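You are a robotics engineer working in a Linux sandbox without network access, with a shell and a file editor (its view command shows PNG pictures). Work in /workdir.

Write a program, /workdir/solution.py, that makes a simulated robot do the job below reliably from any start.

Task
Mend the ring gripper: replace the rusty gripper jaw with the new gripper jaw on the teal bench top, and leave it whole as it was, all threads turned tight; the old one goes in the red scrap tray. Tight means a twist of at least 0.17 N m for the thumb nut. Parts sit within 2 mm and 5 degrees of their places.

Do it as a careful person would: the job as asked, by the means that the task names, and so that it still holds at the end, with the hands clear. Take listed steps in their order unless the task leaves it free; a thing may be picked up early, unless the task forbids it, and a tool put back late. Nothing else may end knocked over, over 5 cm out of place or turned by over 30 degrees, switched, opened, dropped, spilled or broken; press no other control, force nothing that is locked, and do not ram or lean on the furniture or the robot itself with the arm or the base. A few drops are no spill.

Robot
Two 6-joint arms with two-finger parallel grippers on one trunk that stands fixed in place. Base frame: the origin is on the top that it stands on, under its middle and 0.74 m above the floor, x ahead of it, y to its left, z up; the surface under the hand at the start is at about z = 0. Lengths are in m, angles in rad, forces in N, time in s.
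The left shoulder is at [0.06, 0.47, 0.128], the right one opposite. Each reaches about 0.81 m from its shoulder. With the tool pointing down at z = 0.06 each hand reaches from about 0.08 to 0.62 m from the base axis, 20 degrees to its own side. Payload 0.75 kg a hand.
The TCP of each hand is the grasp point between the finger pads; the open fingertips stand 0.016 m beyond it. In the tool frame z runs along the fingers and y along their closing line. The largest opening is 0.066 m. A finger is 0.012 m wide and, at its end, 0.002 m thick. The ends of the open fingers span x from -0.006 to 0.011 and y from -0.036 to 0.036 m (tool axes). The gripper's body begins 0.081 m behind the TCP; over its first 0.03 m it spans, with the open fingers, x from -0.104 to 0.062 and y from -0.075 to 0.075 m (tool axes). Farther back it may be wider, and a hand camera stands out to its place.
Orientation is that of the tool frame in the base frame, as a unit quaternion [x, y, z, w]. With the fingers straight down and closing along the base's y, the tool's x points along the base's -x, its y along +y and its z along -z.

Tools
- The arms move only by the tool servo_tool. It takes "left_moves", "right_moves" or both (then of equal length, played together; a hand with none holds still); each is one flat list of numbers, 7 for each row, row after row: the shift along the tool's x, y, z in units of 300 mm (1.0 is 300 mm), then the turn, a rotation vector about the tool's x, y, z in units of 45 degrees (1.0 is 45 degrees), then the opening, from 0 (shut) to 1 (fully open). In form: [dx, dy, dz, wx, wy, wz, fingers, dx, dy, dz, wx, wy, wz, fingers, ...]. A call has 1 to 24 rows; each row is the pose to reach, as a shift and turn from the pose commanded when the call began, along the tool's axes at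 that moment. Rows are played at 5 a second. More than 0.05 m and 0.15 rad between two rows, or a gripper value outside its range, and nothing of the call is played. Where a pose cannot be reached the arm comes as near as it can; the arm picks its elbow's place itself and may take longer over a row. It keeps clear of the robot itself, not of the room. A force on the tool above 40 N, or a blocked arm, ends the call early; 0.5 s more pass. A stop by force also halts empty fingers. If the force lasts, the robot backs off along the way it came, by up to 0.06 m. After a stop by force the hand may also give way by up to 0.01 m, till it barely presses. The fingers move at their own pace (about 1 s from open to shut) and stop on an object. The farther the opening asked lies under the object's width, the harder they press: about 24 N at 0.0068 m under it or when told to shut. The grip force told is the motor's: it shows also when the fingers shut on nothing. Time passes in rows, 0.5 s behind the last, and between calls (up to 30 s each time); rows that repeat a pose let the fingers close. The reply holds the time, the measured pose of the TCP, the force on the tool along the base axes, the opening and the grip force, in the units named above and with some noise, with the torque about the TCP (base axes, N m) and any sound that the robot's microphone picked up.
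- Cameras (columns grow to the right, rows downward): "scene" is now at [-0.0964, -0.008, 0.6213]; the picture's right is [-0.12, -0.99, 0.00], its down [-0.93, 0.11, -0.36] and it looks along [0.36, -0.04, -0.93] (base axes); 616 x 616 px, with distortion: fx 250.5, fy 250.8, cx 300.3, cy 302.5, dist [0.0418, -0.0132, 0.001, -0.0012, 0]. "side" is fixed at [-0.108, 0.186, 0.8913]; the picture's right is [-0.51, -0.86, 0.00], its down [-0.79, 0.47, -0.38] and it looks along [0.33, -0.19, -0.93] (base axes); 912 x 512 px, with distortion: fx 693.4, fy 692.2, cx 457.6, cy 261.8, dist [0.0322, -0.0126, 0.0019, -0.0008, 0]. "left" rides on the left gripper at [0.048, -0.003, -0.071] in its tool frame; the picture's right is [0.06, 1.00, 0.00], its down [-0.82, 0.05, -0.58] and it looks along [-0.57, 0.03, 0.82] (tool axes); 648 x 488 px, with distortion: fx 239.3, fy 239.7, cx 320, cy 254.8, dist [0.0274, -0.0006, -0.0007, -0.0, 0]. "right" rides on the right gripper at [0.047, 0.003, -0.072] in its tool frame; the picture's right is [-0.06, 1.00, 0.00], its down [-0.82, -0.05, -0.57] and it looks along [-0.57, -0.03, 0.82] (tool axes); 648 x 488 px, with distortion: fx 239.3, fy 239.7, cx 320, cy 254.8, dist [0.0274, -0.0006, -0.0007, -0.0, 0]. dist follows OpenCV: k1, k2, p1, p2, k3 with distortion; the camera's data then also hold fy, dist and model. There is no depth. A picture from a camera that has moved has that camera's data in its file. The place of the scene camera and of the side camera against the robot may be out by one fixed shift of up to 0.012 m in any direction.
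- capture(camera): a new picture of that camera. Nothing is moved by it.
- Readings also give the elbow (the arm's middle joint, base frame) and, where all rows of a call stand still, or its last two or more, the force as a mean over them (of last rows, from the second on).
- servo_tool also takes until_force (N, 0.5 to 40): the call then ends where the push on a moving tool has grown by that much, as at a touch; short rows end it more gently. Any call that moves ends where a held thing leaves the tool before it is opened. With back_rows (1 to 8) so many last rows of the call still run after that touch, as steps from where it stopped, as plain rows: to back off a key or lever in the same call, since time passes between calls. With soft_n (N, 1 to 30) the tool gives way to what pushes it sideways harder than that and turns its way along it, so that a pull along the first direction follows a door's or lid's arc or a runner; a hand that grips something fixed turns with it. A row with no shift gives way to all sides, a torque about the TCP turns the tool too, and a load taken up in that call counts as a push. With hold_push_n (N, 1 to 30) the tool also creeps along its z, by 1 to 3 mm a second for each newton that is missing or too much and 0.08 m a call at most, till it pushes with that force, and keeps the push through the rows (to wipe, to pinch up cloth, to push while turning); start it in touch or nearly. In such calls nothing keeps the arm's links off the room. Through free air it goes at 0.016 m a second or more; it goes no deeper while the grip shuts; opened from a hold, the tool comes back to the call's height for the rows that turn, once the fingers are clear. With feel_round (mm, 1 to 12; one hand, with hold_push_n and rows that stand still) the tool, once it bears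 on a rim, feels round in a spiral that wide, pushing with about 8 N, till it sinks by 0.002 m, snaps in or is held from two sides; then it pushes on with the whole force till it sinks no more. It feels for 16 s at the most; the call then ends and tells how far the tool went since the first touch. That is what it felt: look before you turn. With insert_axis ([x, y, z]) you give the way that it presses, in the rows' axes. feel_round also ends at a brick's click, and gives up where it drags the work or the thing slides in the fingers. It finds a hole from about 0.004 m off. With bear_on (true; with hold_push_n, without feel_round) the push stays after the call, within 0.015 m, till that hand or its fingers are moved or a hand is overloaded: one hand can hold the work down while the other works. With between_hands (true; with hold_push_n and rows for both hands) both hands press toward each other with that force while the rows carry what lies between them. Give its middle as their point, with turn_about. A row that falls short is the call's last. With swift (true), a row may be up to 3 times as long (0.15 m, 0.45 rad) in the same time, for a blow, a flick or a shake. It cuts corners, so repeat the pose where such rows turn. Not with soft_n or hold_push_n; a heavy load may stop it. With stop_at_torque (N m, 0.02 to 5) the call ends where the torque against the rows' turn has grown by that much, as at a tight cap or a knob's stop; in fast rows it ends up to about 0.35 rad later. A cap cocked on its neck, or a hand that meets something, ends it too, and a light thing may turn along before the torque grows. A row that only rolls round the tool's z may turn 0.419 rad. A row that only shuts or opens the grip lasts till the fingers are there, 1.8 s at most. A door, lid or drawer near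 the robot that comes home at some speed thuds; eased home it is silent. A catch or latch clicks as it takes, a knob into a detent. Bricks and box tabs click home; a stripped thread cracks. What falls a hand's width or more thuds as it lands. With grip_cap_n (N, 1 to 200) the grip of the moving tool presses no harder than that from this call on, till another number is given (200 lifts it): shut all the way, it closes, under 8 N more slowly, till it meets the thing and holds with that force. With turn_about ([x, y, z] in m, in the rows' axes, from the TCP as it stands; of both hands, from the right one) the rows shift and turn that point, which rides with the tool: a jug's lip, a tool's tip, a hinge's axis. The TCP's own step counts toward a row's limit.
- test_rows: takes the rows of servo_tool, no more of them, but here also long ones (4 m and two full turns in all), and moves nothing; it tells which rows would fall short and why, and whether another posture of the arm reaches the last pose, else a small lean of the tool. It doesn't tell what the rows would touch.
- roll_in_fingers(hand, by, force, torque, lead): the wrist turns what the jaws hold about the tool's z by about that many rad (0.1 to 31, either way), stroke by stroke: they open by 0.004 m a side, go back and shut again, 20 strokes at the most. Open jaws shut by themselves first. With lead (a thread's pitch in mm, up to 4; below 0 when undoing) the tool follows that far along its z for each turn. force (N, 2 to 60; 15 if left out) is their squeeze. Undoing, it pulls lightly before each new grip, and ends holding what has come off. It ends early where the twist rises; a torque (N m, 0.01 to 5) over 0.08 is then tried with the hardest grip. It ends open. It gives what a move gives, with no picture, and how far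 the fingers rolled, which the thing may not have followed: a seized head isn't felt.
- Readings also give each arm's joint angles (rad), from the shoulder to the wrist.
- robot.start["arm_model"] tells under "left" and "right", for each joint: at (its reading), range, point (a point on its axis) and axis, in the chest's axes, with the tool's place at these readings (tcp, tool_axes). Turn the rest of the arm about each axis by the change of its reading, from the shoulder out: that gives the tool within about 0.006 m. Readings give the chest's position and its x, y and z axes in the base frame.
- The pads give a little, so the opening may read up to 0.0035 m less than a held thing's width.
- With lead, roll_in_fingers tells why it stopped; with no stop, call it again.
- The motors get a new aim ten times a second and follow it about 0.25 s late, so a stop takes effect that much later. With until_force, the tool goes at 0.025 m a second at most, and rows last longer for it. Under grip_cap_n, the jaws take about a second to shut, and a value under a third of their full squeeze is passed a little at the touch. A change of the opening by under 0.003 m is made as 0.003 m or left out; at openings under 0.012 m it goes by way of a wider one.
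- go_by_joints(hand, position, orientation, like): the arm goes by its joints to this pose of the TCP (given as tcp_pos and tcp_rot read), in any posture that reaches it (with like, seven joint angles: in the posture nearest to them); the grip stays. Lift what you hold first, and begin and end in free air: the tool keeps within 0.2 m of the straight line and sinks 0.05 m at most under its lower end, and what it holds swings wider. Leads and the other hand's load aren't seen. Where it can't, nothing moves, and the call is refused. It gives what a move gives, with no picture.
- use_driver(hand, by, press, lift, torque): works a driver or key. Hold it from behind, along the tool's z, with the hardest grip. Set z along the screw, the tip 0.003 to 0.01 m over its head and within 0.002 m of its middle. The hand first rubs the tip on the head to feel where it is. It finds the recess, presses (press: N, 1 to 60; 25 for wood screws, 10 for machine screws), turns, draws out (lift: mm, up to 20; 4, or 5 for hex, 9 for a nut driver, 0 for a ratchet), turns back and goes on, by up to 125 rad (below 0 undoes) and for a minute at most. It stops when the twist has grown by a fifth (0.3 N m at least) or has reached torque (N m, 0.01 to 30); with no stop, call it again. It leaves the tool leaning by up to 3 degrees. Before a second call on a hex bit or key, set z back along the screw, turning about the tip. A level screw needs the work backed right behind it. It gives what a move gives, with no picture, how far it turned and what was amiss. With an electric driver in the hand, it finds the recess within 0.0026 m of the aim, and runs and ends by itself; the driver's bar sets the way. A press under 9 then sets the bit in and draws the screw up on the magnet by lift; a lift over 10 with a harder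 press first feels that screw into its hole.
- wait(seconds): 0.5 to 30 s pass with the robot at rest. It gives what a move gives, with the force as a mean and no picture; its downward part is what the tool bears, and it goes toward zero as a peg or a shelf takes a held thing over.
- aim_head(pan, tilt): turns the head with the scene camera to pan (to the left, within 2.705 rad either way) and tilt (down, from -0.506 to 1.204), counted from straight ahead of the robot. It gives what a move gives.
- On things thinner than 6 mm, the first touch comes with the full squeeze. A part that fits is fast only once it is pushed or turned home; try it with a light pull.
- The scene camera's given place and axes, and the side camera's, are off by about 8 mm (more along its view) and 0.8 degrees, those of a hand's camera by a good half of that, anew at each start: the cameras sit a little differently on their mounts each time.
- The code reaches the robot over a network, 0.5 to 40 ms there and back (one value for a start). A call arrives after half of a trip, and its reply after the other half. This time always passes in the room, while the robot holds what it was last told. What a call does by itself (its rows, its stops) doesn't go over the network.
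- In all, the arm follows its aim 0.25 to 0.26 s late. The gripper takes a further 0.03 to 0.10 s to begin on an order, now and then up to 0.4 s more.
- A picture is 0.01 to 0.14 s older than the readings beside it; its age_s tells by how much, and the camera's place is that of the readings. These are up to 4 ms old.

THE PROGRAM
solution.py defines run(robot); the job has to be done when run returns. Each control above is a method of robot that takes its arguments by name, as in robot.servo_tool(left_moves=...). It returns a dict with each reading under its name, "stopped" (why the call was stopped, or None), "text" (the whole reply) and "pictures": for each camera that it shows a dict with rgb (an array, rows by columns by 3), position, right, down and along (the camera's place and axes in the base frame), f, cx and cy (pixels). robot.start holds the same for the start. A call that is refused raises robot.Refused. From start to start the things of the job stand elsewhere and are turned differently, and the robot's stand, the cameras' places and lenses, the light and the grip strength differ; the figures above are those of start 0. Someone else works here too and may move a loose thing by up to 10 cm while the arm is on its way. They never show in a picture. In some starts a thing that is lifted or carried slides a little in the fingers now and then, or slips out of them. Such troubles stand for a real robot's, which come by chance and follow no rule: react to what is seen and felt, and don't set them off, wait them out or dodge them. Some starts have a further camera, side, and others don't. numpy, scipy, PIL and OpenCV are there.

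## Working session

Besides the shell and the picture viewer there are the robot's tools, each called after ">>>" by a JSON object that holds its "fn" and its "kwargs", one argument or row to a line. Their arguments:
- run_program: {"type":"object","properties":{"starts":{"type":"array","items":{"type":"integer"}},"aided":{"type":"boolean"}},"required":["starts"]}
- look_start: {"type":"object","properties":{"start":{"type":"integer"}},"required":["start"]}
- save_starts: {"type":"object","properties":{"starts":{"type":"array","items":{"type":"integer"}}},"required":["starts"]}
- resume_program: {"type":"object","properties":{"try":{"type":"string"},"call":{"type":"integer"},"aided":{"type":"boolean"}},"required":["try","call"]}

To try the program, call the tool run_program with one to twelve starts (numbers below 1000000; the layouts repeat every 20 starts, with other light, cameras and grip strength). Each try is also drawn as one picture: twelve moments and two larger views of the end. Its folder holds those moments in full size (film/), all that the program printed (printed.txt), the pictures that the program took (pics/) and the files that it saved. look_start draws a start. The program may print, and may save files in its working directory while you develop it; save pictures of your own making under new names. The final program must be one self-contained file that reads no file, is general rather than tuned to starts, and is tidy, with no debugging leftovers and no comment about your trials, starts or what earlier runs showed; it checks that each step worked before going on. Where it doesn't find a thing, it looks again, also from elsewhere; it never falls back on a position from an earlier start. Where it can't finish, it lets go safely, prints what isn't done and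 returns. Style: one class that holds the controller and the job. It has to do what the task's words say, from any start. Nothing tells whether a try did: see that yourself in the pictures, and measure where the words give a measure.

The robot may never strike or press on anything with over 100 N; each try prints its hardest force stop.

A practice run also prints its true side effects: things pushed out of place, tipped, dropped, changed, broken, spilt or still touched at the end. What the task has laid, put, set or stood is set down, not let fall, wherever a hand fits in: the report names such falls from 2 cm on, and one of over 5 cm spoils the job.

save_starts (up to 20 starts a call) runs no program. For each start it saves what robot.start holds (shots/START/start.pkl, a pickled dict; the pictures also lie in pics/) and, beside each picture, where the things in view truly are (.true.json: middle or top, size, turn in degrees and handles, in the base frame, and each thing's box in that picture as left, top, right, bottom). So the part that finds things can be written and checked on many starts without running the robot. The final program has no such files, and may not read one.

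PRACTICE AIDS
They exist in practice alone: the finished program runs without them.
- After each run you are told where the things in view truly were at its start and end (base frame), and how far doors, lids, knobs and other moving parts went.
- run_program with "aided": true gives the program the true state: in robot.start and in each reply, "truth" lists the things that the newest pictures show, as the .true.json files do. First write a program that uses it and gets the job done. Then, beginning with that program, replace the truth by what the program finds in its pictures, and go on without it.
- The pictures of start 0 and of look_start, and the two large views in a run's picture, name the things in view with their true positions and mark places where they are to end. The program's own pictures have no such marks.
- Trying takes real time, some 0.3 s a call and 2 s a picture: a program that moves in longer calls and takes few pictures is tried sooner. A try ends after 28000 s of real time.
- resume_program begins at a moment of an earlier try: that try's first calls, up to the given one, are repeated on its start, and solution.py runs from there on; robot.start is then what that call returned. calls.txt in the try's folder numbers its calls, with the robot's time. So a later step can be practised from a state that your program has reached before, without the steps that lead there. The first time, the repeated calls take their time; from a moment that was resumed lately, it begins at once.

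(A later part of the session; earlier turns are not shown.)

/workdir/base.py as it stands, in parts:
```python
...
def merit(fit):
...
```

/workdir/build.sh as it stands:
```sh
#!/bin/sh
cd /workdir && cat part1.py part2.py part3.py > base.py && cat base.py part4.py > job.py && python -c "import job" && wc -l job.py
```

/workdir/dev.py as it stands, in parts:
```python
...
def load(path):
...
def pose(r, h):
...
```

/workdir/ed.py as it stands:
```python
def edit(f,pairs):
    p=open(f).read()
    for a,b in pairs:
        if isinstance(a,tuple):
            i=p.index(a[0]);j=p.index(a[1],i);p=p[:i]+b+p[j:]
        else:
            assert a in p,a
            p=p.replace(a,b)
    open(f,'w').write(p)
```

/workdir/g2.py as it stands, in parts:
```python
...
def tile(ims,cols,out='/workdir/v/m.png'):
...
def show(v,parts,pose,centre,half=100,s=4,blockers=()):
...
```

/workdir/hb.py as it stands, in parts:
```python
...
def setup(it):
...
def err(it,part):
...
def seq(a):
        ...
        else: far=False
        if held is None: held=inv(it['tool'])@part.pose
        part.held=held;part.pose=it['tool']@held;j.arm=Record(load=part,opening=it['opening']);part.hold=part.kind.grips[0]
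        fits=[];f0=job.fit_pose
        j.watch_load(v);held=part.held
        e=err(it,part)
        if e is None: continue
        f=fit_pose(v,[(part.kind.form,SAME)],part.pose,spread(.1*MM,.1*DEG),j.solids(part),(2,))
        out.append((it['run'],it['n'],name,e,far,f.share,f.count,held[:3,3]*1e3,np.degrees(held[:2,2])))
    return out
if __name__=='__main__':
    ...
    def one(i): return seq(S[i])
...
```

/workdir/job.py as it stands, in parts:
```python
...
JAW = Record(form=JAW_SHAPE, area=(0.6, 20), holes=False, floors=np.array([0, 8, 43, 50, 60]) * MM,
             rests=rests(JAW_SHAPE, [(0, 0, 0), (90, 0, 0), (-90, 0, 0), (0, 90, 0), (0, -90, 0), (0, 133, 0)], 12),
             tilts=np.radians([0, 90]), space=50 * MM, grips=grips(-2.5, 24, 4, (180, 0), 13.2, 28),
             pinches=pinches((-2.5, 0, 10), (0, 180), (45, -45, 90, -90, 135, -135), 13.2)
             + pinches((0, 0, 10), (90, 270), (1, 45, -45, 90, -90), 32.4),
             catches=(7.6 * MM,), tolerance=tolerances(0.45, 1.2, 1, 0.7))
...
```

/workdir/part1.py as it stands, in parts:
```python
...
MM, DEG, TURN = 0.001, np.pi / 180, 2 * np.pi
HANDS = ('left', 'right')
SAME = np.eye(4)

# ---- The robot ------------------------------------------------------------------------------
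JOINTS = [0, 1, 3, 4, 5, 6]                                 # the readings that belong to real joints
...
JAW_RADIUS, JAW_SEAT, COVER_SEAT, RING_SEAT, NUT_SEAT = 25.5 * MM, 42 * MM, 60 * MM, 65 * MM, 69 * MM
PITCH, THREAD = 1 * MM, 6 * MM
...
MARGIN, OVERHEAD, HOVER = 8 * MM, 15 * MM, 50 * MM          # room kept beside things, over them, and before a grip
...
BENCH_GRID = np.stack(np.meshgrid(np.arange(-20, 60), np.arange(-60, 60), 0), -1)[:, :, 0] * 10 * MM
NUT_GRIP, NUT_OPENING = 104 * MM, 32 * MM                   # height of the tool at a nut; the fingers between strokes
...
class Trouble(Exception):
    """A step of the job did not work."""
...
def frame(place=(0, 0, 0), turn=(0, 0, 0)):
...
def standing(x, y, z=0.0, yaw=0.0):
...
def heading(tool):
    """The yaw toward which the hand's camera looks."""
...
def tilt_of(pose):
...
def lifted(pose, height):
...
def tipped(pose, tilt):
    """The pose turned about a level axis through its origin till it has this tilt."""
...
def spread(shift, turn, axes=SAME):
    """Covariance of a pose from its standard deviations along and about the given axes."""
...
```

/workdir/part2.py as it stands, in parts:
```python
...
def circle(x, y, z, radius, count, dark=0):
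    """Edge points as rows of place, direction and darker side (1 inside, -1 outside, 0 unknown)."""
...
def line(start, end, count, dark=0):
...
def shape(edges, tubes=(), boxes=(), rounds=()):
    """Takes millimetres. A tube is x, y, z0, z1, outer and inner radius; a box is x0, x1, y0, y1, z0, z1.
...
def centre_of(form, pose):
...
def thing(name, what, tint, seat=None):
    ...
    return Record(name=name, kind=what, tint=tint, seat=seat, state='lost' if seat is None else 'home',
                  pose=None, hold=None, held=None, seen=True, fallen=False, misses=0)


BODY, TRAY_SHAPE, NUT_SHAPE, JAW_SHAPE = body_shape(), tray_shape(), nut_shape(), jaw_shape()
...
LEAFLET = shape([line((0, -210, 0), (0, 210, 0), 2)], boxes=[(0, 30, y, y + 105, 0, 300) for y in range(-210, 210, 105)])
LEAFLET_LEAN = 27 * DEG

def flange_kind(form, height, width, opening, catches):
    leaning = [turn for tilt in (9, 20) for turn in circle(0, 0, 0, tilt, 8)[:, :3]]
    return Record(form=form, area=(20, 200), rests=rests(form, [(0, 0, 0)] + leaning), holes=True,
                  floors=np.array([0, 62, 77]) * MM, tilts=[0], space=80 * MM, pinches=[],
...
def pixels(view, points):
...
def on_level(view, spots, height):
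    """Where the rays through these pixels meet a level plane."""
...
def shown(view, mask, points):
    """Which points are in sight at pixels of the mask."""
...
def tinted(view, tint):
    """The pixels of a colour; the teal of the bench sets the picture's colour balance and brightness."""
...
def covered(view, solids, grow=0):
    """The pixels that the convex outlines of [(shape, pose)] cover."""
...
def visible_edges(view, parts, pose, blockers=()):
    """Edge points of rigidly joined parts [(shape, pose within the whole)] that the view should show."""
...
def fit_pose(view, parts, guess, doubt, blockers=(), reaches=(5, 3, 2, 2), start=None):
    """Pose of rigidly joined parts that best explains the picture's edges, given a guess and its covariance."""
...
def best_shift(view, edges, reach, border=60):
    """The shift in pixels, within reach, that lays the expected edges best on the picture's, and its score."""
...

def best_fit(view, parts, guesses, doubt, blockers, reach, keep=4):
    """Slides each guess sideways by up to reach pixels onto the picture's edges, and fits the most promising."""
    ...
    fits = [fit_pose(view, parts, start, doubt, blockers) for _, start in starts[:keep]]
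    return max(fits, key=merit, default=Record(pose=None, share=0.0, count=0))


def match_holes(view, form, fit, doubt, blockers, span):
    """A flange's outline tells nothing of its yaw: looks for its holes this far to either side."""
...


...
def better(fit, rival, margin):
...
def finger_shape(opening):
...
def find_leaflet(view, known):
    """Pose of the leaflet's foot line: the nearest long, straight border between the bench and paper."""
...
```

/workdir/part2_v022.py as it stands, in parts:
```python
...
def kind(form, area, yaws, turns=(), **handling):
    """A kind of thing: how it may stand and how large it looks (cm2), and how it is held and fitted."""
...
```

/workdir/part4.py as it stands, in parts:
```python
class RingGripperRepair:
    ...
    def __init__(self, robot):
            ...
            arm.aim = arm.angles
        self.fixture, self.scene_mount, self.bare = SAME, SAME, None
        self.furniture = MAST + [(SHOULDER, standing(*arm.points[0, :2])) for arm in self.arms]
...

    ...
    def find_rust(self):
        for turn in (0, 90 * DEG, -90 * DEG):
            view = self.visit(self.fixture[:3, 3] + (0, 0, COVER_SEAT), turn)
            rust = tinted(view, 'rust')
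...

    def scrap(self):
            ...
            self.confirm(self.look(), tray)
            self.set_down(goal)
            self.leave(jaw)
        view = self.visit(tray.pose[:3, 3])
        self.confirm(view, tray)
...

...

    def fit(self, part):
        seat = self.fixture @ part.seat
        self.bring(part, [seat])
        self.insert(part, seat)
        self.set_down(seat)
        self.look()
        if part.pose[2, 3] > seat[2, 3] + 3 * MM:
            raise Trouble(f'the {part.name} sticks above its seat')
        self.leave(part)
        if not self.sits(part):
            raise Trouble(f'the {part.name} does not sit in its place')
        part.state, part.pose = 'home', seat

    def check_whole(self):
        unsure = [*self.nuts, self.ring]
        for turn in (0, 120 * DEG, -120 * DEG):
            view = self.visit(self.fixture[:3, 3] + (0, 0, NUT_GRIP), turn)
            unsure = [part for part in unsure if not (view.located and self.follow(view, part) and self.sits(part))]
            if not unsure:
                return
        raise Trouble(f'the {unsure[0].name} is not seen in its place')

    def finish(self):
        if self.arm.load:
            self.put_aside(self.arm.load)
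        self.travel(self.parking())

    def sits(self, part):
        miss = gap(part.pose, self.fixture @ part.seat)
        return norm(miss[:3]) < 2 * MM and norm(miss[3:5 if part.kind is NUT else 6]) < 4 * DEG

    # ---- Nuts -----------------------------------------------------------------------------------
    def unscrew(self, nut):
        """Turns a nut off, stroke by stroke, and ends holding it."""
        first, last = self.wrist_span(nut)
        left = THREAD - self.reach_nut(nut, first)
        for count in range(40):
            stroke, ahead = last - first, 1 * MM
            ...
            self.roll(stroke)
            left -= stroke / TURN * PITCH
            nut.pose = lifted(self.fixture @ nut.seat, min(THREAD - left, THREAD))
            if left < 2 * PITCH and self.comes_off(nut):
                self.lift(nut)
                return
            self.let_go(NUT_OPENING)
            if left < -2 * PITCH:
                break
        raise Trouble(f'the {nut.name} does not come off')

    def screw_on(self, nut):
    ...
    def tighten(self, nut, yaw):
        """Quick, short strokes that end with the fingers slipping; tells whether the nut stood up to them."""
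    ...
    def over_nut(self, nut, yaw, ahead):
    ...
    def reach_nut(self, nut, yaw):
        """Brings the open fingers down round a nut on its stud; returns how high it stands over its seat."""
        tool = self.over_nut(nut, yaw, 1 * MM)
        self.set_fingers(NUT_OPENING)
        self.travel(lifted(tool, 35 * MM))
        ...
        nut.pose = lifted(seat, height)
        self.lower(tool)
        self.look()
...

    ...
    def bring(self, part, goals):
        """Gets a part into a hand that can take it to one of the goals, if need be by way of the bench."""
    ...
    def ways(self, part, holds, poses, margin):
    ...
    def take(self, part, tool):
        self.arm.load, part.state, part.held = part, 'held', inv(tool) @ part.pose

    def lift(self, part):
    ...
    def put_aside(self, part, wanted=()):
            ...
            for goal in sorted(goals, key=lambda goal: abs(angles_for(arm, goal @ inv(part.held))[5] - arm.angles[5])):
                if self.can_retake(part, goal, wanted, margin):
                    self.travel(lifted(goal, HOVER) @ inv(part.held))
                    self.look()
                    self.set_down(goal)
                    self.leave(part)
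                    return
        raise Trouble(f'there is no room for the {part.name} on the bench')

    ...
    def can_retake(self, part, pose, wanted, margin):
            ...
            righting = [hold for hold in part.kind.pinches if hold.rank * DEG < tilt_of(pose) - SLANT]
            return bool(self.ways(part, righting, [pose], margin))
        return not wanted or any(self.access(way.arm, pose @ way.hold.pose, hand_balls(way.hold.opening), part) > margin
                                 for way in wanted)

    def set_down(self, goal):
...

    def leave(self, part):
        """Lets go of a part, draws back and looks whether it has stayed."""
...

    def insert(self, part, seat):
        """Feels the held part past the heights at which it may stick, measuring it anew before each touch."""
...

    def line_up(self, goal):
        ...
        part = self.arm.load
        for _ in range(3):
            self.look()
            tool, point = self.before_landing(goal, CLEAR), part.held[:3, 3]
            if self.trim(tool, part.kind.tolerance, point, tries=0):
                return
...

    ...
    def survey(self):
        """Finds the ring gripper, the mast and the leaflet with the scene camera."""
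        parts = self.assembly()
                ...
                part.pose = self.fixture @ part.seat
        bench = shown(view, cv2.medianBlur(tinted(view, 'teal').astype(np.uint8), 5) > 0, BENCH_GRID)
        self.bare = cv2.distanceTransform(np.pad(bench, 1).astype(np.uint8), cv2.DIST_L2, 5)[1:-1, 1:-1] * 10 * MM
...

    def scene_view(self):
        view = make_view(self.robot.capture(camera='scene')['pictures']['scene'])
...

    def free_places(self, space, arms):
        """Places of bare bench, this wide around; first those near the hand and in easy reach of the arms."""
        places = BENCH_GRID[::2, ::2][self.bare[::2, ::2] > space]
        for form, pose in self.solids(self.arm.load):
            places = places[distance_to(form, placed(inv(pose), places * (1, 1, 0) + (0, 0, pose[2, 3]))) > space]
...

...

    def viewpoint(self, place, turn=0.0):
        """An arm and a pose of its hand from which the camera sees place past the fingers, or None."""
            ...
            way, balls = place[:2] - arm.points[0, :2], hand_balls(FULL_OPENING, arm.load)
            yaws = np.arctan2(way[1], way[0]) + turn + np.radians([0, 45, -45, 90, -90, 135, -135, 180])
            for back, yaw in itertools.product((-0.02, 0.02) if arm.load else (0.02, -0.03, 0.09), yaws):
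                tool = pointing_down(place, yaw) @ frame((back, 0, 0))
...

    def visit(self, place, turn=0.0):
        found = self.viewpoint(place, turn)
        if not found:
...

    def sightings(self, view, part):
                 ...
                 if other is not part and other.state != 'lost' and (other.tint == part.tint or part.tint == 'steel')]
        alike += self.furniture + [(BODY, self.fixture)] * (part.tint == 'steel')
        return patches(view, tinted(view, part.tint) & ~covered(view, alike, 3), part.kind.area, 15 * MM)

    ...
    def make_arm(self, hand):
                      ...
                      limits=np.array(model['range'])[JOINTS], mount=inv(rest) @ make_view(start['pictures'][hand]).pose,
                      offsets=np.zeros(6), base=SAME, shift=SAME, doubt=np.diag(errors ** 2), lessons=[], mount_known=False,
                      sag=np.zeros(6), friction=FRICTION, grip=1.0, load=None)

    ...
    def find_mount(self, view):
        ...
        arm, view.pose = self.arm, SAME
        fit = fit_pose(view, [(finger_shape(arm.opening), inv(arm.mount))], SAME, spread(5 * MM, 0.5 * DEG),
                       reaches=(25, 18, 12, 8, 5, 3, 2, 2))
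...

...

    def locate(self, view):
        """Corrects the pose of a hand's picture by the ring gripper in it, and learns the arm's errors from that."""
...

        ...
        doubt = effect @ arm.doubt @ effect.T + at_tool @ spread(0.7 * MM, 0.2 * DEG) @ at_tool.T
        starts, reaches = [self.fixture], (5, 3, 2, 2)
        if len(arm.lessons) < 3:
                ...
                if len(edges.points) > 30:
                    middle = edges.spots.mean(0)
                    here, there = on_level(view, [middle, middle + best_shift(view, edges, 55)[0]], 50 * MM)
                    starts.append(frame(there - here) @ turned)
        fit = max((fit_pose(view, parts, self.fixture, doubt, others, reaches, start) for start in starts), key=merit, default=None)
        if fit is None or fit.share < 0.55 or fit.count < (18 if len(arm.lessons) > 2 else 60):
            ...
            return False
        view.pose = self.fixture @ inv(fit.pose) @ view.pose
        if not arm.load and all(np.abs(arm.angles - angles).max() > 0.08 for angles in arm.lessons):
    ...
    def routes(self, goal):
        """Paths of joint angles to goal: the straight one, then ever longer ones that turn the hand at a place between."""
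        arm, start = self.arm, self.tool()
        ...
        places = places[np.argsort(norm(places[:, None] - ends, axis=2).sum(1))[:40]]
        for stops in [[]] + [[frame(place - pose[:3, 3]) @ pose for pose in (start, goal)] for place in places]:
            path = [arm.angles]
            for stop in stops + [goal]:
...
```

View /workdir/v/m.png

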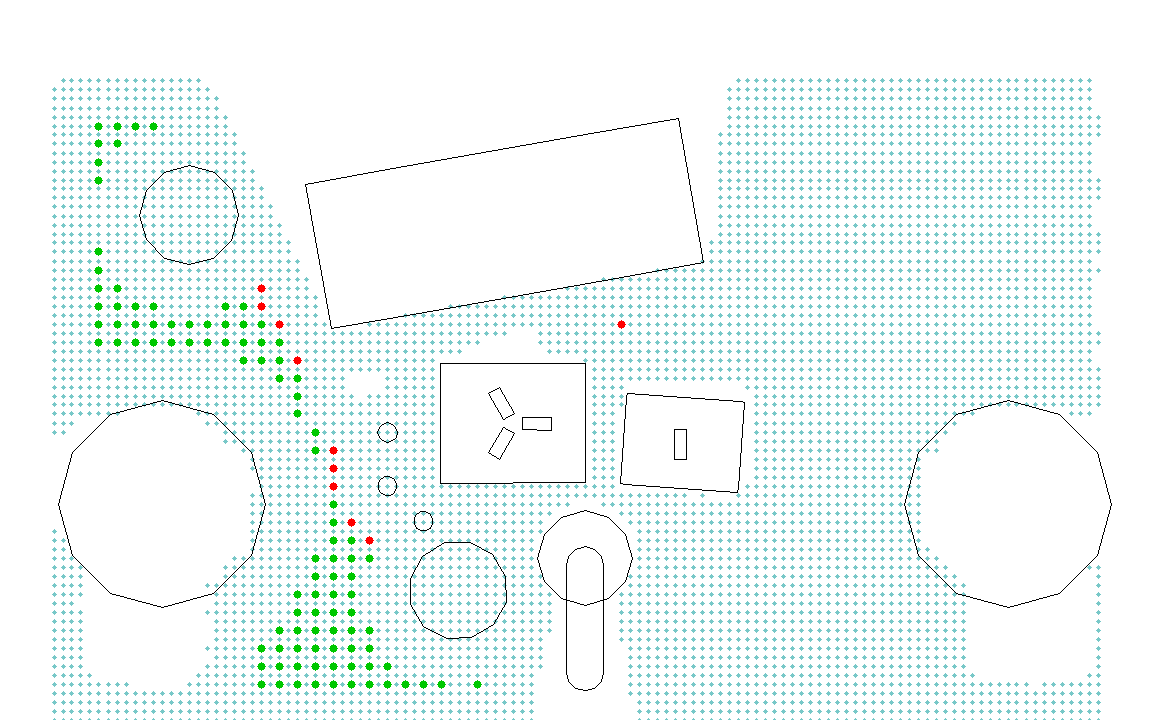

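```bash
cd /workdir && cp part4.py part4_v024.py && cp part2.py part2_v024.py && python - <<'EOF'
from ed import edit
edit('part2.py',[
("LEAFLET_LEAN = 27 * DEG\n\ndef","LEAFLET_LEAN = 27 * DEG\nWALL = shape([line((0, -700, 0), (0, 700, 0), 2)], boxes=[(0, 300, -700, 700, 0, 900)])\n\n\ndef"),
("pose=None, hold=None, held=None, seen=True,","pose=None, hold=None, gripped=None, held=None, seen=True,"),
])
edit('part4.py',[
("self.fixture, self.scene_mount, self.bare = SAME, SAME, None","self.fixture, self.scene_mount, self.bench = SAME, SAME, None"),
(("    def fit(self, part):","    def finish(self):"),'''    def fit(self, part):
        seat = self.fixture @ part.seat
        self.bring(part, [seat])
        self.insert(part, seat)
        self.set_down(seat)
        self.look()
        if part.pose[2, 3] > seat[2, 3] + 3.5 * MM:
            raise Trouble(f'the {part.name} sticks above its seat')
        self.check_seat(self.leave(part), part)

    def check_seat(self, view, part):
        """Goes by the majority of three views, from different sides, on whether a part sits in its place."""
        seat, votes = self.fixture @ part.seat, [self.sits(view, part)]
        for yaw in heading(self.tool()) + np.radians([90, -90]):
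            if len(votes) < 2 or votes[0] != votes[1]:
                view = self.visit(seat[:3, 3], yaw)
                votes.append(self.sits(view, part))
        if not votes[-1]:
            self.confirm(view, part)
            raise Trouble(f'the {part.name} does not sit in its place')
        part.state, part.pose = 'home', seat

    def sits(self, view, part):
        fit = fit_pose(view, [(part.kind.form, SAME)], self.fixture @ part.seat, spread(0.2 * MM, 0.2 * DEG),
                       self.solids(part), (3, 2, 2))
        return view.located and fit.share > 0.6 and fit.count > 15

    def check_whole(self):
        unsure = [*self.nuts, self.ring]
        for yaw in np.radians([0, 120, -120]):
            view = self.visit(self.fixture[:3, 3] + (0, 0, NUT_GRIP), yaw)
            unsure = [part for part in unsure if not self.sits(view, part)]
            if not unsure:
                return
        raise Trouble(f'the {unsure[0].name} is not seen in its place')

'''),
(("    def sits(self, part):","    # ---- Nuts"),""),
("""        for turn in (0, 90 * DEG, -90 * DEG):
            view = self.visit(self.fixture[:3, 3] + (0, 0, COVER_SEAT), turn)""","""        for yaw in (None, 0, 120 * DEG, -120 * DEG):
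            view = self.visit(self.fixture[:3, 3] + (0, 0, COVER_SEAT), yaw)"""),
("""            self.set_down(goal)
            self.leave(jaw)
""","""            self.set_down(goal)
            self.confirm(self.leave(jaw), jaw)
"""),
("""            left -= stroke / TURN * PITCH
            if (met_seat or left < -1.5 * PITCH) and self.tighten(nut, (first + last) / 2):
                nut.pose = self.fixture @ nut.seat
                self.leave(nut)
                nut.state = 'threaded'
                if not self.sits(nut):
                    raise Trouble(f'the {nut.name} is tight above its seat')
                nut.state, nut.pose = 'home', self.fixture @ nut.seat
                return
""","""            left -= stroke / TURN * PITCH
            nut.pose = lifted(self.fixture @ nut.seat, max(left, 0))
            if (met_seat or left < -1.5 * PITCH) and self.tighten(nut, (first + last) / 2):
                nut.pose = self.fixture @ nut.seat
                return self.check_seat(self.leave(nut, 'threaded'), nut)
"""),
(("        tool = self.over_nut(nut, yaw, 1 * MM)\n        self.set_fingers(NUT_OPENING)","        self.lower(tool)"),'''        tool, seat = self.over_nut(nut, yaw, 1 * MM), self.fixture @ nut.seat
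        height = np.clip(nut.pose[2, 3] - seat[2, 3], 0, THREAD)
        self.set_fingers(NUT_OPENING)
        self.travel(lifted(tool, 35 * MM))
        self.confirm(self.look(), nut)
        if not self.over_seat(nut, nut.pose, 4 * MM):
            nut.state = 'loose'
            raise Trouble(f'the {nut.name} is not on its stud')
        nut.pose = lifted(seat, height)
'''),
("""        self.arm.load, part.state, part.held = part, 'held', inv(tool) @ part.pose
""","""        self.arm.load, part.state = part, 'held'
        part.held = part.gripped = inv(tool) @ part.pose
        self.bench |= norm(BENCH_GRID - centre_of(part.kind.form, part.pose), axis=2) < 55 * MM
"""),
("""                if self.can_retake(part, goal, wanted, margin):
                    self.travel(lifted(goal, HOVER) @ inv(part.held))
                    self.look()
                    self.set_down(goal)
                    self.leave(part)
                    return
""","""                if self.can_retake(part, goal, wanted, margin):
                    self.bench &= norm(BENCH_GRID - place, axis=2) > 1 * MM
                    self.travel(lifted(goal, HOVER) @ inv(part.held))
                    self.look()
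                    self.set_down(goal)
                    return self.confirm(self.leave(part), part)
"""),
("""            return bool(self.ways(part, righting, [pose], margin))
""","""            rolls = circle(0, 0, 0, margin, 4)[:, :3]
            return all(self.ways(part, righting, [frame(roll) @ pose], margin) for roll in rolls)
"""),
(("    def leave(self, part):","    def insert("),'''    def leave(self, part, state='loose'):
        """Lets go of a part, draws back and takes a look."""
        self.let_go(part.hold.opening + 10 * MM)
        part.state, part.fallen = state, False
        self.go(lifted(self.tool(), 35 * MM), pace=12 * MM)
        return self.look()

'''),
("""        for _ in range(3):
            self.look()
            tool, point =""","""        for _ in range(3):
            if not self.look().located:
                raise Trouble('the ring gripper does not show in the picture')
            tool, point ="""),
('"""Finds the ring gripper, the mast and the leaflet with the scene camera."""','"""Finds the ring gripper, the bare bench and what stands round it with the scene camera."""'),
(("        bench = shown(view, cv2.medianBlur","    def scene_view"),'''        self.bench = shown(view, cv2.medianBlur(tinted(view, 'teal').astype(np.uint8), 5) > 0, BENCH_GRID)
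        self.discover(view, self.tray)
        wall = standing(BENCH_GRID[0, self.bench.sum(0) > 10, 0].max() + 5 * MM, 0)
        leaflet = find_leaflet(view, covered(view, self.solids(), 3))
        self.furniture = self.furniture[:4] + [(WALL, wall)] + ([] if leaflet is None else [(LEAFLET, leaflet)])

'''),
("""        places = BENCH_GRID[::2, ::2][self.bare[::2, ::2] > space]
""","""        bare = cv2.distanceTransform(np.pad(self.bench, 1).astype(np.uint8), cv2.DIST_L2, 5)[1:-1, 1:-1] * 10 * MM
        places = BENCH_GRID[::2, ::2][bare[::2, ::2] > space]
"""),
("def viewpoint(self, place, turn=0.0):","def viewpoint(self, place, facing=None):"),
("""            yaws = np.arctan2(way[1], way[0]) + turn + np.radians([0, 45, -45, 90, -90, 135, -135, 180])
""","""            yaws = np.radians([0, 45, -45, 90, -90, 135, -135, 180]) + (np.arctan2(*way[::-1]) if facing is None else facing)
"""),
("""    def visit(self, place, turn=0.0):
        found = self.viewpoint(place, turn)""","""    def visit(self, place, facing=None):
        found = self.viewpoint(place, facing)"""),
("""        alike += self.furniture + [(BODY, self.fixture)] * (part.tint == 'steel')
""","""        alike += self.furniture + [(BODY, self.fixture)] * (part.tint == 'steel')
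"""),
("lessons=[], mount_known=False,","lessons=[], mount_known=False, demand=0.92,"),
(("        fit = fit_pose(view, [(finger_shape(arm.opening)","    def locate("),'''        fingers, doubt = [(finger_shape(arm.opening), inv(arm.mount))], spread(6 * MM, 0.5 * DEG)
        fit = max((fit_pose(view, fingers, SAME, doubt, (), (8, 5, 3, 2, 2), frame(shift))
                   for shift in itertools.product(np.array([0, -4, 4, -8, 8]) * MM, repeat=3)), key=merit)
        if fit.share > arm.demand:
            arm.mount, arm.mount_known = arm.mount @ inv(fit.pose), True
        arm.demand -= 0.04

    def watch_load(self, view):
        """Measures how the held part sits in the fingers: as it was gripped or slid from there, else swung round."""
        part, tool = self.arm.load, self.tool()
        shapes, others, gripped = [(part.kind.form, SAME)], self.solids(part), tool @ part.gripped
        doubt = spread(np.array([0.6, 0.7, 2]) * MM, np.radians([0.7, 0.5, 1.5]), tool)
        fit, *slid = (fit_pose(view, shapes, lifted(gripped, part.pose[2, 3] - gripped[2, 3] - slide), doubt, others)
                      for slide in np.array([0, 3.5, 7, -3.5]) * MM)
        fit = better(fit, max(slid, key=merit), 0.03)
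        if fit.share < 0.66:
            swung = [tool @ frame((0, 0, z * MM), (0, pitch * DEG, 0)) @ part.held
                     for z in range(-8, 21, 2) for pitch in (0, -6, 6, -13, 13)]
            rival = best_fit(view, shapes, swung, spread(1.5 * MM, 1.5 * DEG), others, 14, 10)
            if better(fit, rival, 0.15) is rival:
                fit, part.gripped = rival, inv(tool) @ rival.pose
        if part.kind.holes:
            fit = match_holes(view, part.kind.form, fit, doubt, others, 12 * DEG)
        part.seen = fit.share > 0.55
        if part.seen:
            part.pose, part.held = fit.pose, inv(tool) @ fit.pose

'''),
(("        starts, reaches = [self.fixture], (5, 3, 2, 2)","        view.pose = self.fixture @ inv(fit.pose) @ view.pose"),'''        fit = fit_pose(view, parts, self.fixture, doubt, others)
        if len(arm.lessons) < 3 or fit.share < 0.55 or fit.count < 18:
            loose = doubt + spread(3 * MM, 1 * DEG)
            fit = search_widely(view, parts, self.fixture, loose, others)
            if fit.share < 0.55 or fit.count < 60:
                view.pose = given
                return False
            fit = fit_pose(view, parts, self.fixture, doubt, others, (3, 2, 2), fit.pose)
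'''),
("""        for stops in [[]] + [[frame(place - pose[:3, 3]) @ pose for pose in (start, goal)] for place in places]:
""","""        detours = [[frame(place - pose[:3, 3]) @ pose for pose in (start, goal)] for place in places]
        for stops in [[], *detours, [lifted(pose, 0.33 - pose[2, 3]) for pose in (start, goal)]]:
"""),
('''then ever longer ones that turn the hand at a place between."""''','''ever longer detours, and a high one."""'''),
])
edit('part2.py',[("def match_holes(",'''def search_widely(view, parts, guess, doubt, blockers):
    """Fits a large, upright thing that may be centimetres and some degrees away from the guess."""
    fits = []
    for start in (guess @ standing(0, 0, 0, yaw) for yaw in np.radians([0, -5, 5])):
        edges = visible_edges(view, parts, start, blockers)
        if len(edges.points) > 60:
            start = slid_onto(view, edges, best_shift(view, edges, 55)[0]) @ start
            fits.append(fit_pose(view, parts, guess, doubt, blockers, (12, 9, 6, 4, 3, 2, 2), start))
    return max(fits, key=merit, default=NO_FIT)


def match_holes('''),
("""            middle = edges.spots.mean(0)
            here, there = on_level(view, [middle, middle + shift], edges.points[:, 2].mean())
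            starts.append((score, frame(there - here) @ guess))
""","""            starts.append((score, slid_onto(view, edges, shift) @ guess))
"""),
("default=Record(pose=None, share=0.0, count=0))","default=NO_FIT)"),
("def best_fit(",'''def slid_onto(view, edges, shift):
    """The level move that shifts the edges by so many pixels."""
    middle = edges.spots.mean(0)
    here, there = on_level(view, [middle, middle + shift], edges.points[:, 2].mean())
    return frame(there - here)


def best_fit('''),
])
edit('part1.py',[("SAME = np.eye(4)\n","SAME = np.eye(4)\nNO_FIT = Record(pose=None, share=0.0, count=0)\n")])
edit('hb.py',[("        if held is None: held=inv(it['tool'])@part.pose\n","""        if held is None:
            held=inv(it['tool'])@part.pose
            if tilt_of(part.pose)<8*DEG:
                c=frame(centre_of(part.kind.form,SAME));up=tipped(part.pose@c,0)@inv(c)
                held=inv(it['tool'])@fit_pose(v,[(part.kind.form,SAME)],up,spread(2*MM,.1*DEG),j.solids(part)).pose
                held=held@c@frame(np.r_[np.random.default_rng(it['n']).normal(0,.3*MM,3)],np.random.default_rng(it['n']+1).normal(0,.4*DEG,3))@inv(c)
            gripped=held
        part.gripped=gripped
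"""),("j.watch_load(v);held=part.held","j.watch_load(v);held=part.held;gripped=part.gripped")])
EOF
./build.sh; ls runs | grep -c .; mv runs/024_start10 runs/x024_start10; python mkbench.py 023 024; for k in jaw nut fl; do python hb.py $k; done
```

```text
1594 job.py
67
jaw 56 285
nut 108 332
fl 72 325
285 bad 29 median [0.3 0.5 0.6 0.5] share [0.63, 0.68, 0.77] count 110.0 13s
step scatter 50/90% [0.18, 0.12, 0.24, 0.2, 0.19] [0.84, 0.35, 1.11, 0.74, 0.48]
('023_start13', 'new jaw') [54, 55, 56, 57, 58] [-0.4  2.   5.2  0.2] 0.79/106 [ 1.  0. 32.] [-0.   0.1]
('023_start2', 'new jaw') [48, 49, 50, 51, 52, 53, 65, 66] [ -1.8 -10.5  -4.7  14.4] 0.35/45 [ 2.7  1.3 21.2] [0.2 0.9]
('023_start4', 'new jaw') [52, 61, 62] [ 0.2  2.6  0.1 -0.7] 0.74/105 [ 6.   0.3 23.4] [-1.1 -0.5]
('023_start6', 'rusty jaw') [38] [-6.3  1.6 -0.3 -0.8] 0.78/124 [ 2.1  0.1 23.2] [-1.  -0.1]
('024_start1', 'new jaw') [70, 81, 82] [-0.4  0.2  0.1  5.7] 0.69/87 [ 7.4 -0.2 23.8] [-1.7  0.6]
('024_start15', 'new jaw') [52, 64] [ 0.6 -1.2  4.7 -0.8] 0.71/92 [ 5.3 -0.1 29.5] [-0.6  0.9]
('024_start16', 'new jaw') [55, 56, 57, 58] [-0.1  0.8  5.8 -2.3] 0.78/114 [ 1.9  0.  30. ] [-0.5  0.4]
('024_start3', 'new jaw') [53] [ 0.8 -0.4  2.2 -0.4] 0.68/98 [ 5.9  0.2 27.7] [-0.6 -0.1]
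('024_start4', 'new jaw') [44] [-0.3  2.2 -0.8 -1.7] 0.76/110 [ 5.3  0.8 24.5] [-1.3 -1.3]
('024_start5', 'new jaw') [57] [ 0.5 -0.3  2.3  0.1] 0.75/112 [ 7.2 -0.  23. ] [-0.7  0.2]
332 bad 11 median [0.4 0.5 0.4 0.5] share [0.67, 0.71, 0.78] count 42.0 9s
step scatter 50/90% [0.09, 0.05, 0.17, 0.08, 0.11] [0.26, 0.15, 0.49, 0.33, 0.41]
('023_start0', 'thumb nut 2') [12] [-0.6 -2.3 -0.2  0.3] 0.84/46 [ 0.8  0.5 30.5] [ 0.9 -0.2]
('023_start4', 'thumb nut 2') [13] [ 0.2 -2.1 -0.6 -1.3] 0.58/31 [ 1.1  0.  30.7] [0.8 0.6]
('023_start4', 'thumb nut 3') [116] [-2.   0.7 -0.6  2.1] 0.95/59 [-23.2   0.1  10.6] [57.3  0. ]
('023_start6', 'thumb nut 1') [7] [ 2.1 -0.5 -1.   0.8] 0.77/43 [-0.1  0.1 30. ] [0.2 0.1]
('023_start6', 'thumb nut 3') [17, 87] [ 2.4  0.6 -0.6 -0.4] 0.82/47 [-0.2  0.2 29.5] [ 0.6 -0.3]
('024_start19', 'thumb nut 1') [97, 98] [ 1.4 -0.2  0.6  3.9] 0.65/34 [ 0.6  0.  24.6] [-0.8  1.2]
('024_start4', 'thumb nut 3') [18] [-2.4  0.9 -0.7  0.3] 0.66/35 [ 1.4 -0.  28.9] [0.5 0.5]
('024_start4', 'thumb nut 1') [73] [-1.5 -1.5 -0.3  1.3] 0.65/35 [ 0.6  0.1 27.8] [-0.1 -0. ]
('024_start8', 'thumb nut 2') [11] [0.4 0.8 1.4 5.3] 0.64/35 [ 0.9  0.3 29.9] [ 1.6 -0.3]
325 bad 0 median [0.3 0.3 0.3 0.3] share [0.77, 0.8, 0.87] count 133.0 19s
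step scatter 50/90% [0.02, 0.01, 0.02, 0.03, 0.02] [0.07, 0.05, 0.09, 0.19, 0.1]
```

```bash
cd /workdir && cat hv.py; grep -n "look#5[3-8] " -A1 runs/024_start16/trace.txt | sed 's/  */ /g' | cut -c1-190; python - <<'EOF'
from hb import *
from g2 import show,tile
S=pickle.load(open('/tmp/held_jaw.pkl','rb'));ims=[]
for run,n in (('024_start16',55),('023_start13',54),('024_start15',52)):
    it=[i for s in S for i in s[1] if i['run']==run and i['n']==n][0]
    j,v=setup(it);part=[t for t in j.things if t.state=='held'][0]
    out=[]
    for dz in (-6,-3,0,3,6,9):
        f=fit_pose(v,[(JAW.form,SAME)],lifted(part.pose,dz*MM),spread(np.array([.6,.7,2])*MM,np.radians([.7,.5,1.5]),it['tool']),j.solids(part));old=part.pose;part.pose=f.pose
        print(run,n,dz,f'{f.share:.2f}/{f.count}',(inv(it['tool'])@f.pose)[:3,3]*1e3,err(it,part));part.pose=old;out.append(f)
    for f in (out[2],out[4]): ims.append(show(v,[(JAW.form,SAME)],f.pose,(0,0,24),70,3))
tile(ims,4)
EOF
```

```text
"""hv.py kind run name n... : overlays of the benchmark's sequential fit"""
from hb import *
from g2 import show,tile
S=pickle.load(open(f'/tmp/held_{sys.argv[1]}.pkl','rb'));ims=[]
want=[(a.split(':')[0],int(a.split(':')[1])) for a in sys.argv[2:]]
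for name,items in S:
    if not any((it['run'],it['n']) in want for it in items): continue
    held=None
    for it in items:
        j,v=setup(it);part=[t for t in j.things if t.state=='held'][0]
        if held is None: held=inv(it['tool'])@part.pose
        part.held=held;part.pose=it['tool']@held;j.arm=Record(load=part,opening=it['opening']);part.hold=part.kind.grips[0]
        j.watch_load(v);held=part.held
        if (it['run'],it['n']) in want:
            im=show(v,[(part.kind.form,SAME)],part.pose,centre_of(part.kind.form,SAME)*1e3,75,4,j.solids(part))
            cv2.putText(im,f"{it['run']} {it['n']} {err(it,part)}",(5,590),0,.7,(0,255,255),2);ims.append(im)
tile(ims,3)
329: 457 624.7 look#53 loc=True 0.78/380 corr [ 0.2 0. 0.6 -0.1 -0.2 -0.1]
330- load 0.71/102x14 held [ 2.6 0.4 24.7] tilt [ 1.7 -0.1] to seat [ 0.5 0.6 39. -2.4 0.4 -0. ] true-est [0.1 0.8 0. ] yaw -91.0 tilt 3/2
--
332: 461 628.5 look#54 loc=True 0.76/326 corr [ 0. 0.3 -0.8 0.1 0.2 -0.1]
333- load 0.80/104x14 held [-0.3 0.3 27. ] tilt [7.5 0.2] to seat [ 0.2 -2.8 7.7 -5.3 0.2 -0.1] true-est [-0.5 1.1 3.4] yaw -91.0 tilt 0/5
334: 466 632.0 look#55 loc=True 0.68/312 corr [-0.1 -0.2 0.2 -0. 0. 0.1]
335- load 0.70/96x14 held [-0.5 0.1 27.5] tilt [7.7 0.2] to seat [-0.3 -0.6 8.5 0.1 0.1 -0.5] true-est [-0. 0.1 3.5] yaw -90.0 tilt 6/0
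336: 468 633.1 look#56 loc=True 0.67/311 corr [ 0.2 -0. 0. -0. -0.1 -0. ]
337- load 0.79/111x14 held [ 2.8 -0.3 24.2] tilt [2.1 0.3] to seat [-0.4 3.2 14.1 6.1 0.2 -0.7] true-est [ 0.1 -0.2 0. ] yaw -90.0 tilt 6/6
--
344: 477 639.3 look#57 loc=True 0.72/299 corr [-0.3 0.2 0. -0.3 -0.1 -0.1]
345- load 0.80/107x4 held [ 2.9 -0.5 24.1] tilt [2.1 0.6] to seat [-0.6 -0.2 3. -1.4 -0.1 -0.3] true-est [ 0.4 0.1 -0. ] yaw -89.0 tilt 1/1
--
352: 482 642.9 look#58 loc=True 0.71/290 corr [ 0. -0.1 0.1 -0.1 0. -0. ]
353- load 0.77/99x4 held [ 2.9 -0.6 24. ] tilt [2.1 0.8] to seat [-0.7 0.5 0.4 -0.4 0.6 -0.1] true-est [ 0.2 -0.1 -0.4] yaw -89.0 tilt 0/1
024_start16 55 -6 0.70/98 [-0.68  0.08 27.82] [-0.02  0.27  3.79  5.83]
024_start16 55 -3 0.70/98 [-0.58  0.08 27.66] [-0.03  0.19  3.61  5.82]
024_start16 55 0 0.71/99 [-0.47 -0.05 27.45] [0.17 0.12 3.39 5.91]
024_start16 55 3 0.69/94 [ 0.14 -0.23 25.21] [ 0.3  -0.37  1.09  5.6 ]
024_start16 55 6 0.60/84 [ 0.76 -0.17 24.59] [0.27 0.6  0.43 2.78]
024_start16 55 9 0.43/58 [-0.43 -0.43 22.04] [ 0.43  0.98 -1.97  5.44]
023_start13 54 -6 0.52/64 [ 1.27  0.24 35.03] [-0.67  0.73  8.18 -0.74]
023_start13 54 -3 0.84/117 [ 1.66 -0.08 26.98] [-0.36  0.51  0.12 -0.43]
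023_start13 54 0 0.83/117 [ 1.69 -0.07 26.92] [-0.37  0.49  0.06 -0.43]
023_start13 54 3 0.74/107 [ 1.97 -0.14 26.5 ] [-0.33  0.56 -0.37  0.38]
023_start13 54 6 0.40/59 [ 1.3  -0.53 20.55] [ 0.16  1.12 -6.3   0.02]
023_start13 54 9 0.36/54 [ 0.9   0.01 19.85] [-0.58  1.43 -7.   -0.19]
024_start15 52 -6 0.63/83 [ 6.06 -0.2  31.9 ] [ 0.63 -2.09  7.19  0.86]
024_start15 52 -3 0.77/109 [ 6.42 -0.24 26.9 ] [ 0.63 -1.32  2.22  0.95]
024_start15 52 0 0.74/104 [ 6.79 -0.25 25.38] [ 0.56 -0.82  0.72  1.1 ]
024_start15 52 3 0.53/71 [ 7.35 -0.19 21.47] [ 0.44 -0.38 -3.14  0.54]
024_start15 52 6 0.46/63 [ 7.45 -0.3  20.47] [ 0.46 -0.04 -4.14  0.8 ]
024_start15 52 9 0.37/52 [ 6.06 -0.42 16.68] [ 0.62 -1.08 -8.    0.44]
```

View /workdir/v/m.png

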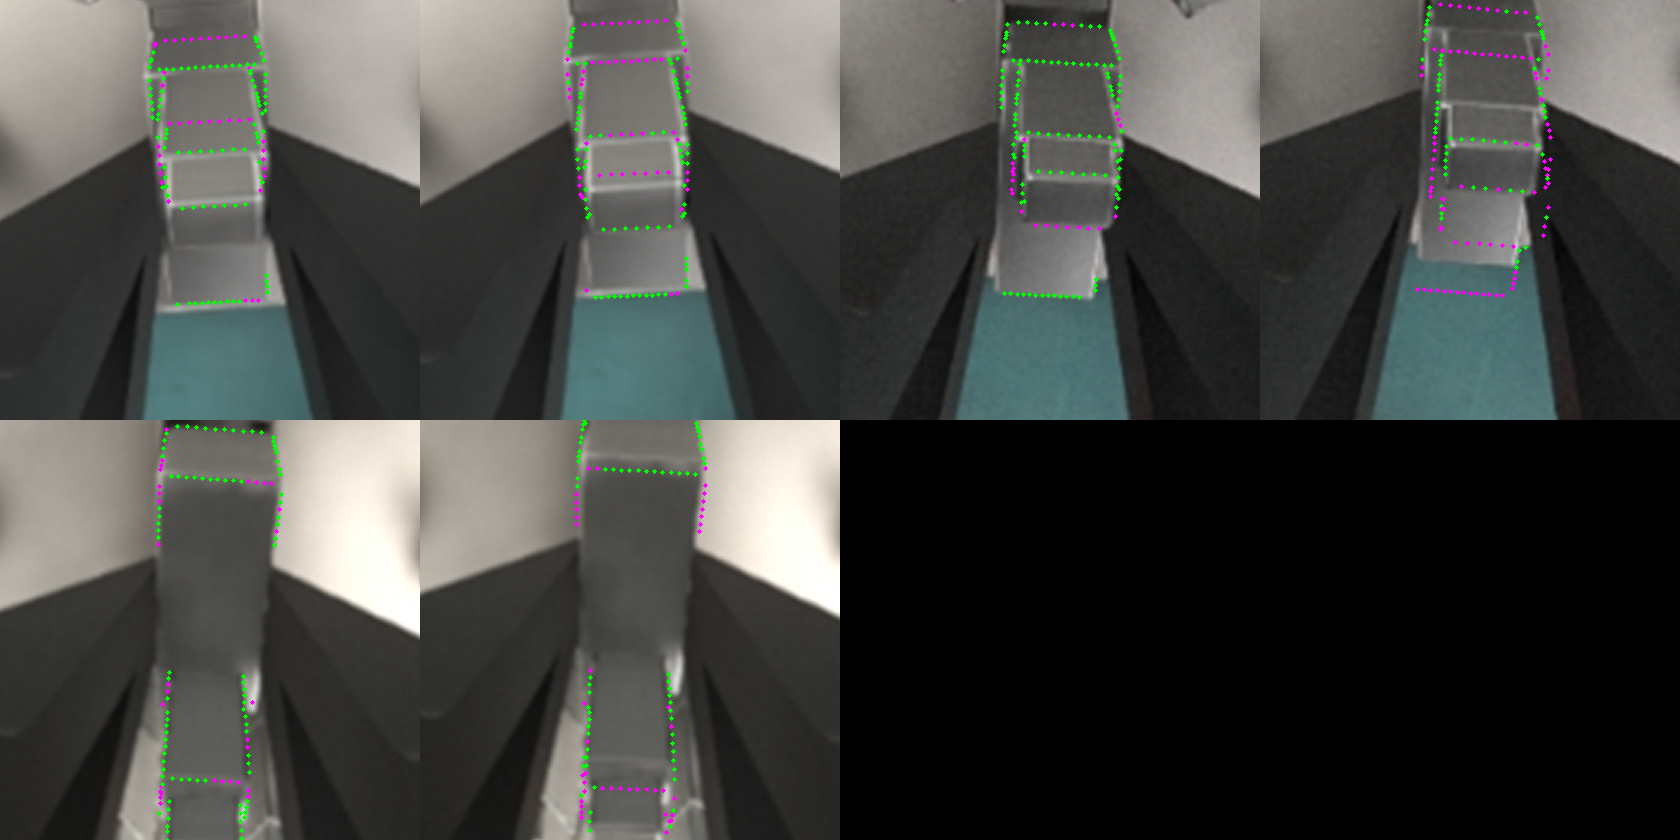

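```bash
cd /workdir && cat > hs.py <<'EOF'
"""z-scan discrimination"""
from hb import *
import multiprocessing as mp
S=pickle.load(open(f'/tmp/held_{sys.argv[1]}.pkl','rb'))
Z=np.arange(-5,12.1,1.0)
def one(i):
    name,items=S[i];out=[];g=None
    for it in items:
        j,v=setup(it);part=[t for t in j.things if t.state=='held'][0];sh=[(part.kind.form,SAME)];o=j.solids(part);tool=it['tool']
        if g is None:
            if tilt_of(part.pose)>8*DEG: return []
            c=frame(centre_of(part.kind.form,SAME));part.pose=tipped(part.pose@c,0)@inv(c);e=err(it,part)
            if e is None or norm(e[:2])>4: return []
            up=lifted(part.pose,np.clip(e[2]-np.clip(e[2],-.7,.7),-9,9)*MM)
            f=fit_pose(v,sh,up,spread(np.array([1,1,.5])*MM,np.radians([.5,.3,1.5]),tool),o);g=inv(tool)@f.pose;s0=f.share;continue
        F=[fit_pose(v,sh,lifted(tool@g,-z*MM),spread(np.array([float(sys.argv[2]),.3,.4])*MM,np.radians([.2,float(sys.argv[3]),.3]),tool),o,(2,2)) for z in Z]
        m=np.array([merit(f) for f in F]);E=[]
        for f in F: part.pose=f.pose;E.append(err(it,part))
        if E[0] is None: continue
        E=np.array(E);good=abs(E[:,2])<1.8;bad=abs(E[:,2])>2.8
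        if good.any(): out.append((it['run'],it['n'],name,m[good].max(),m[bad].max(),Z[m.argmax()],E[m.argmax()],F[m.argmax()].share,s0,round(g[0,3]*1e3)))
    return out
R=sum(mp.Pool(2).map(one,range(len(S))),[])
d=np.array([r[3]-r[4] for r in R]);print(len(R),'lead',np.percentile(d,[0,2,5,10,25,50]).round(2).tolist(),'share',np.percentile([r[7] for r in R],[2,5,10,25,50]).round(2).tolist())
for r in R:
    if r[3]-r[4]<.02: print(r[:3],f'{r[3]:.2f} {r[4]:.2f}',r[5],r[6],f'{r[7]:.2f} {r[8]:.2f}',r[9])
EOF
python hs.py jaw .1 .1; python hs.py jaw .03 .03 | head -12; python hs.py nut .1 .1
```

```text
214 lead [-0.27, -0.13, -0.01, 0.07, 0.14, 0.19] share [0.59, 0.62, 0.65, 0.69, 0.74]
('023_start13', 52, 'new jaw') 0.44 0.44 6.0 [ 0.4  0.5  2.1 -0.1] 0.58 0.82 2
('023_start13', 53, 'new jaw') 0.54 0.53 5.0 [ 0.1  0.4  0.1 -0.6] 0.65 0.82 2
('023_start13', 54, 'new jaw') 0.46 0.46 9.0 [-0.2  1.1  3.7 -0.4] 0.58 0.82 2
('023_start13', 55, 'new jaw') 0.48 0.49 6.0 [-0.1  0.4  2.2 -0.4] 0.63 0.82 2
('023_start13', 57, 'new jaw') 0.48 0.51 9.0 [-0.   0.6  4.6 -0.6] 0.63 0.82 2
('023_start13', 58, 'new jaw') 0.41 0.49 9.0 [ 0.3  0.4  4.1 -1.5] 0.61 0.82 2
('023_start2', 78, 'new jaw') 0.35 0.47 2.0 [-0.8  2.3  7.  14.4] 0.58 0.69 7
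('024_start16', 53, 'new jaw') 0.38 0.41 5.0 [0.2 1.7 2.6 2.6] 0.59 0.76 3
('024_start16', 54, 'new jaw') 0.33 0.56 8.0 [-0.2  1.9  6.  -3.4] 0.68 0.76 3
('024_start16', 55, 'new jaw') 0.33 0.60 9.0 [ 0.1  1.1  7.1 -2.8] 0.71 0.76 3
('024_start16', 56, 'new jaw') 0.36 0.58 9.0 [-0.2  1.3  7.4 -3.2] 0.70 0.76 3
('024_start16', 57, 'new jaw') 0.39 0.52 5.0 [ 0.1  1.4  3.8 -0.9] 0.65 0.76 3
('024_start16', 58, 'new jaw') 0.35 0.52 5.0 [-0.1  1.2  3.7 -2.8] 0.64 0.76 3
('024_start3', 54, 'new jaw') 0.48 0.49 4.0 [ 0.3  0.4  4.6 -0.2] 0.61 0.69 7
214 lead [-0.3, -0.14, 0.01, 0.06, 0.14, 0.2] share [0.59, 0.61, 0.64, 0.68, 0.73]
('023_start13', 55, 'new jaw') 0.48 0.49 7.0 [ 0.   0.4  2.5 -0.4] 0.61 0.82 2
('023_start13', 57, 'new jaw') 0.48 0.48 8.0 [ 0.   0.4  4.1 -0.6] 0.60 0.82 2
('023_start13', 58, 'new jaw') 0.42 0.46 9.0 [ 0.3  0.3  3.9 -1.4] 0.58 0.82 2
('023_start2', 78, 'new jaw') 0.34 0.47 2.0 [-0.8  2.3  7.  14.4] 0.58 0.69 7
('024_start16', 53, 'new jaw') 0.37 0.41 5.0 [0.2 1.7 2.7 2.6] 0.58 0.76 3
('024_start16', 54, 'new jaw') 0.34 0.51 8.0 [-0.2  1.8  5.8 -3.4] 0.62 0.76 3
('024_start16', 55, 'new jaw') 0.31 0.60 10.0 [ 0.1  1.2  7.5 -2.9] 0.72 0.76 3
('024_start16', 56, 'new jaw') 0.36 0.58 9.0 [-0.2  1.3  7.5 -3.3] 0.69 0.76 3
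('024_start16', 57, 'new jaw') 0.38 0.53 6.0 [ 0.1  1.5  4.  -0.9] 0.65 0.76 3
('024_start16', 58, 'new jaw') 0.33 0.53 6.0 [-0.1  1.3  4.  -2.8] 0.65 0.76 3
('024_start19', 69, 'new jaw') 0.50 0.48 0.0 [ 0.3 -0.5 -0.2  0.7] 0.63 0.73 3
220 lead [0.01, 0.09, 0.2, 0.28, 0.34, 0.4] share [0.5, 0.65, 0.7, 0.74, 0.78]
('024_start11', 96, 'thumb nut 3') 0.44 0.43 3.0 [-0.1 -1.3  1.9 -0.7] 0.72 0.81 1
```

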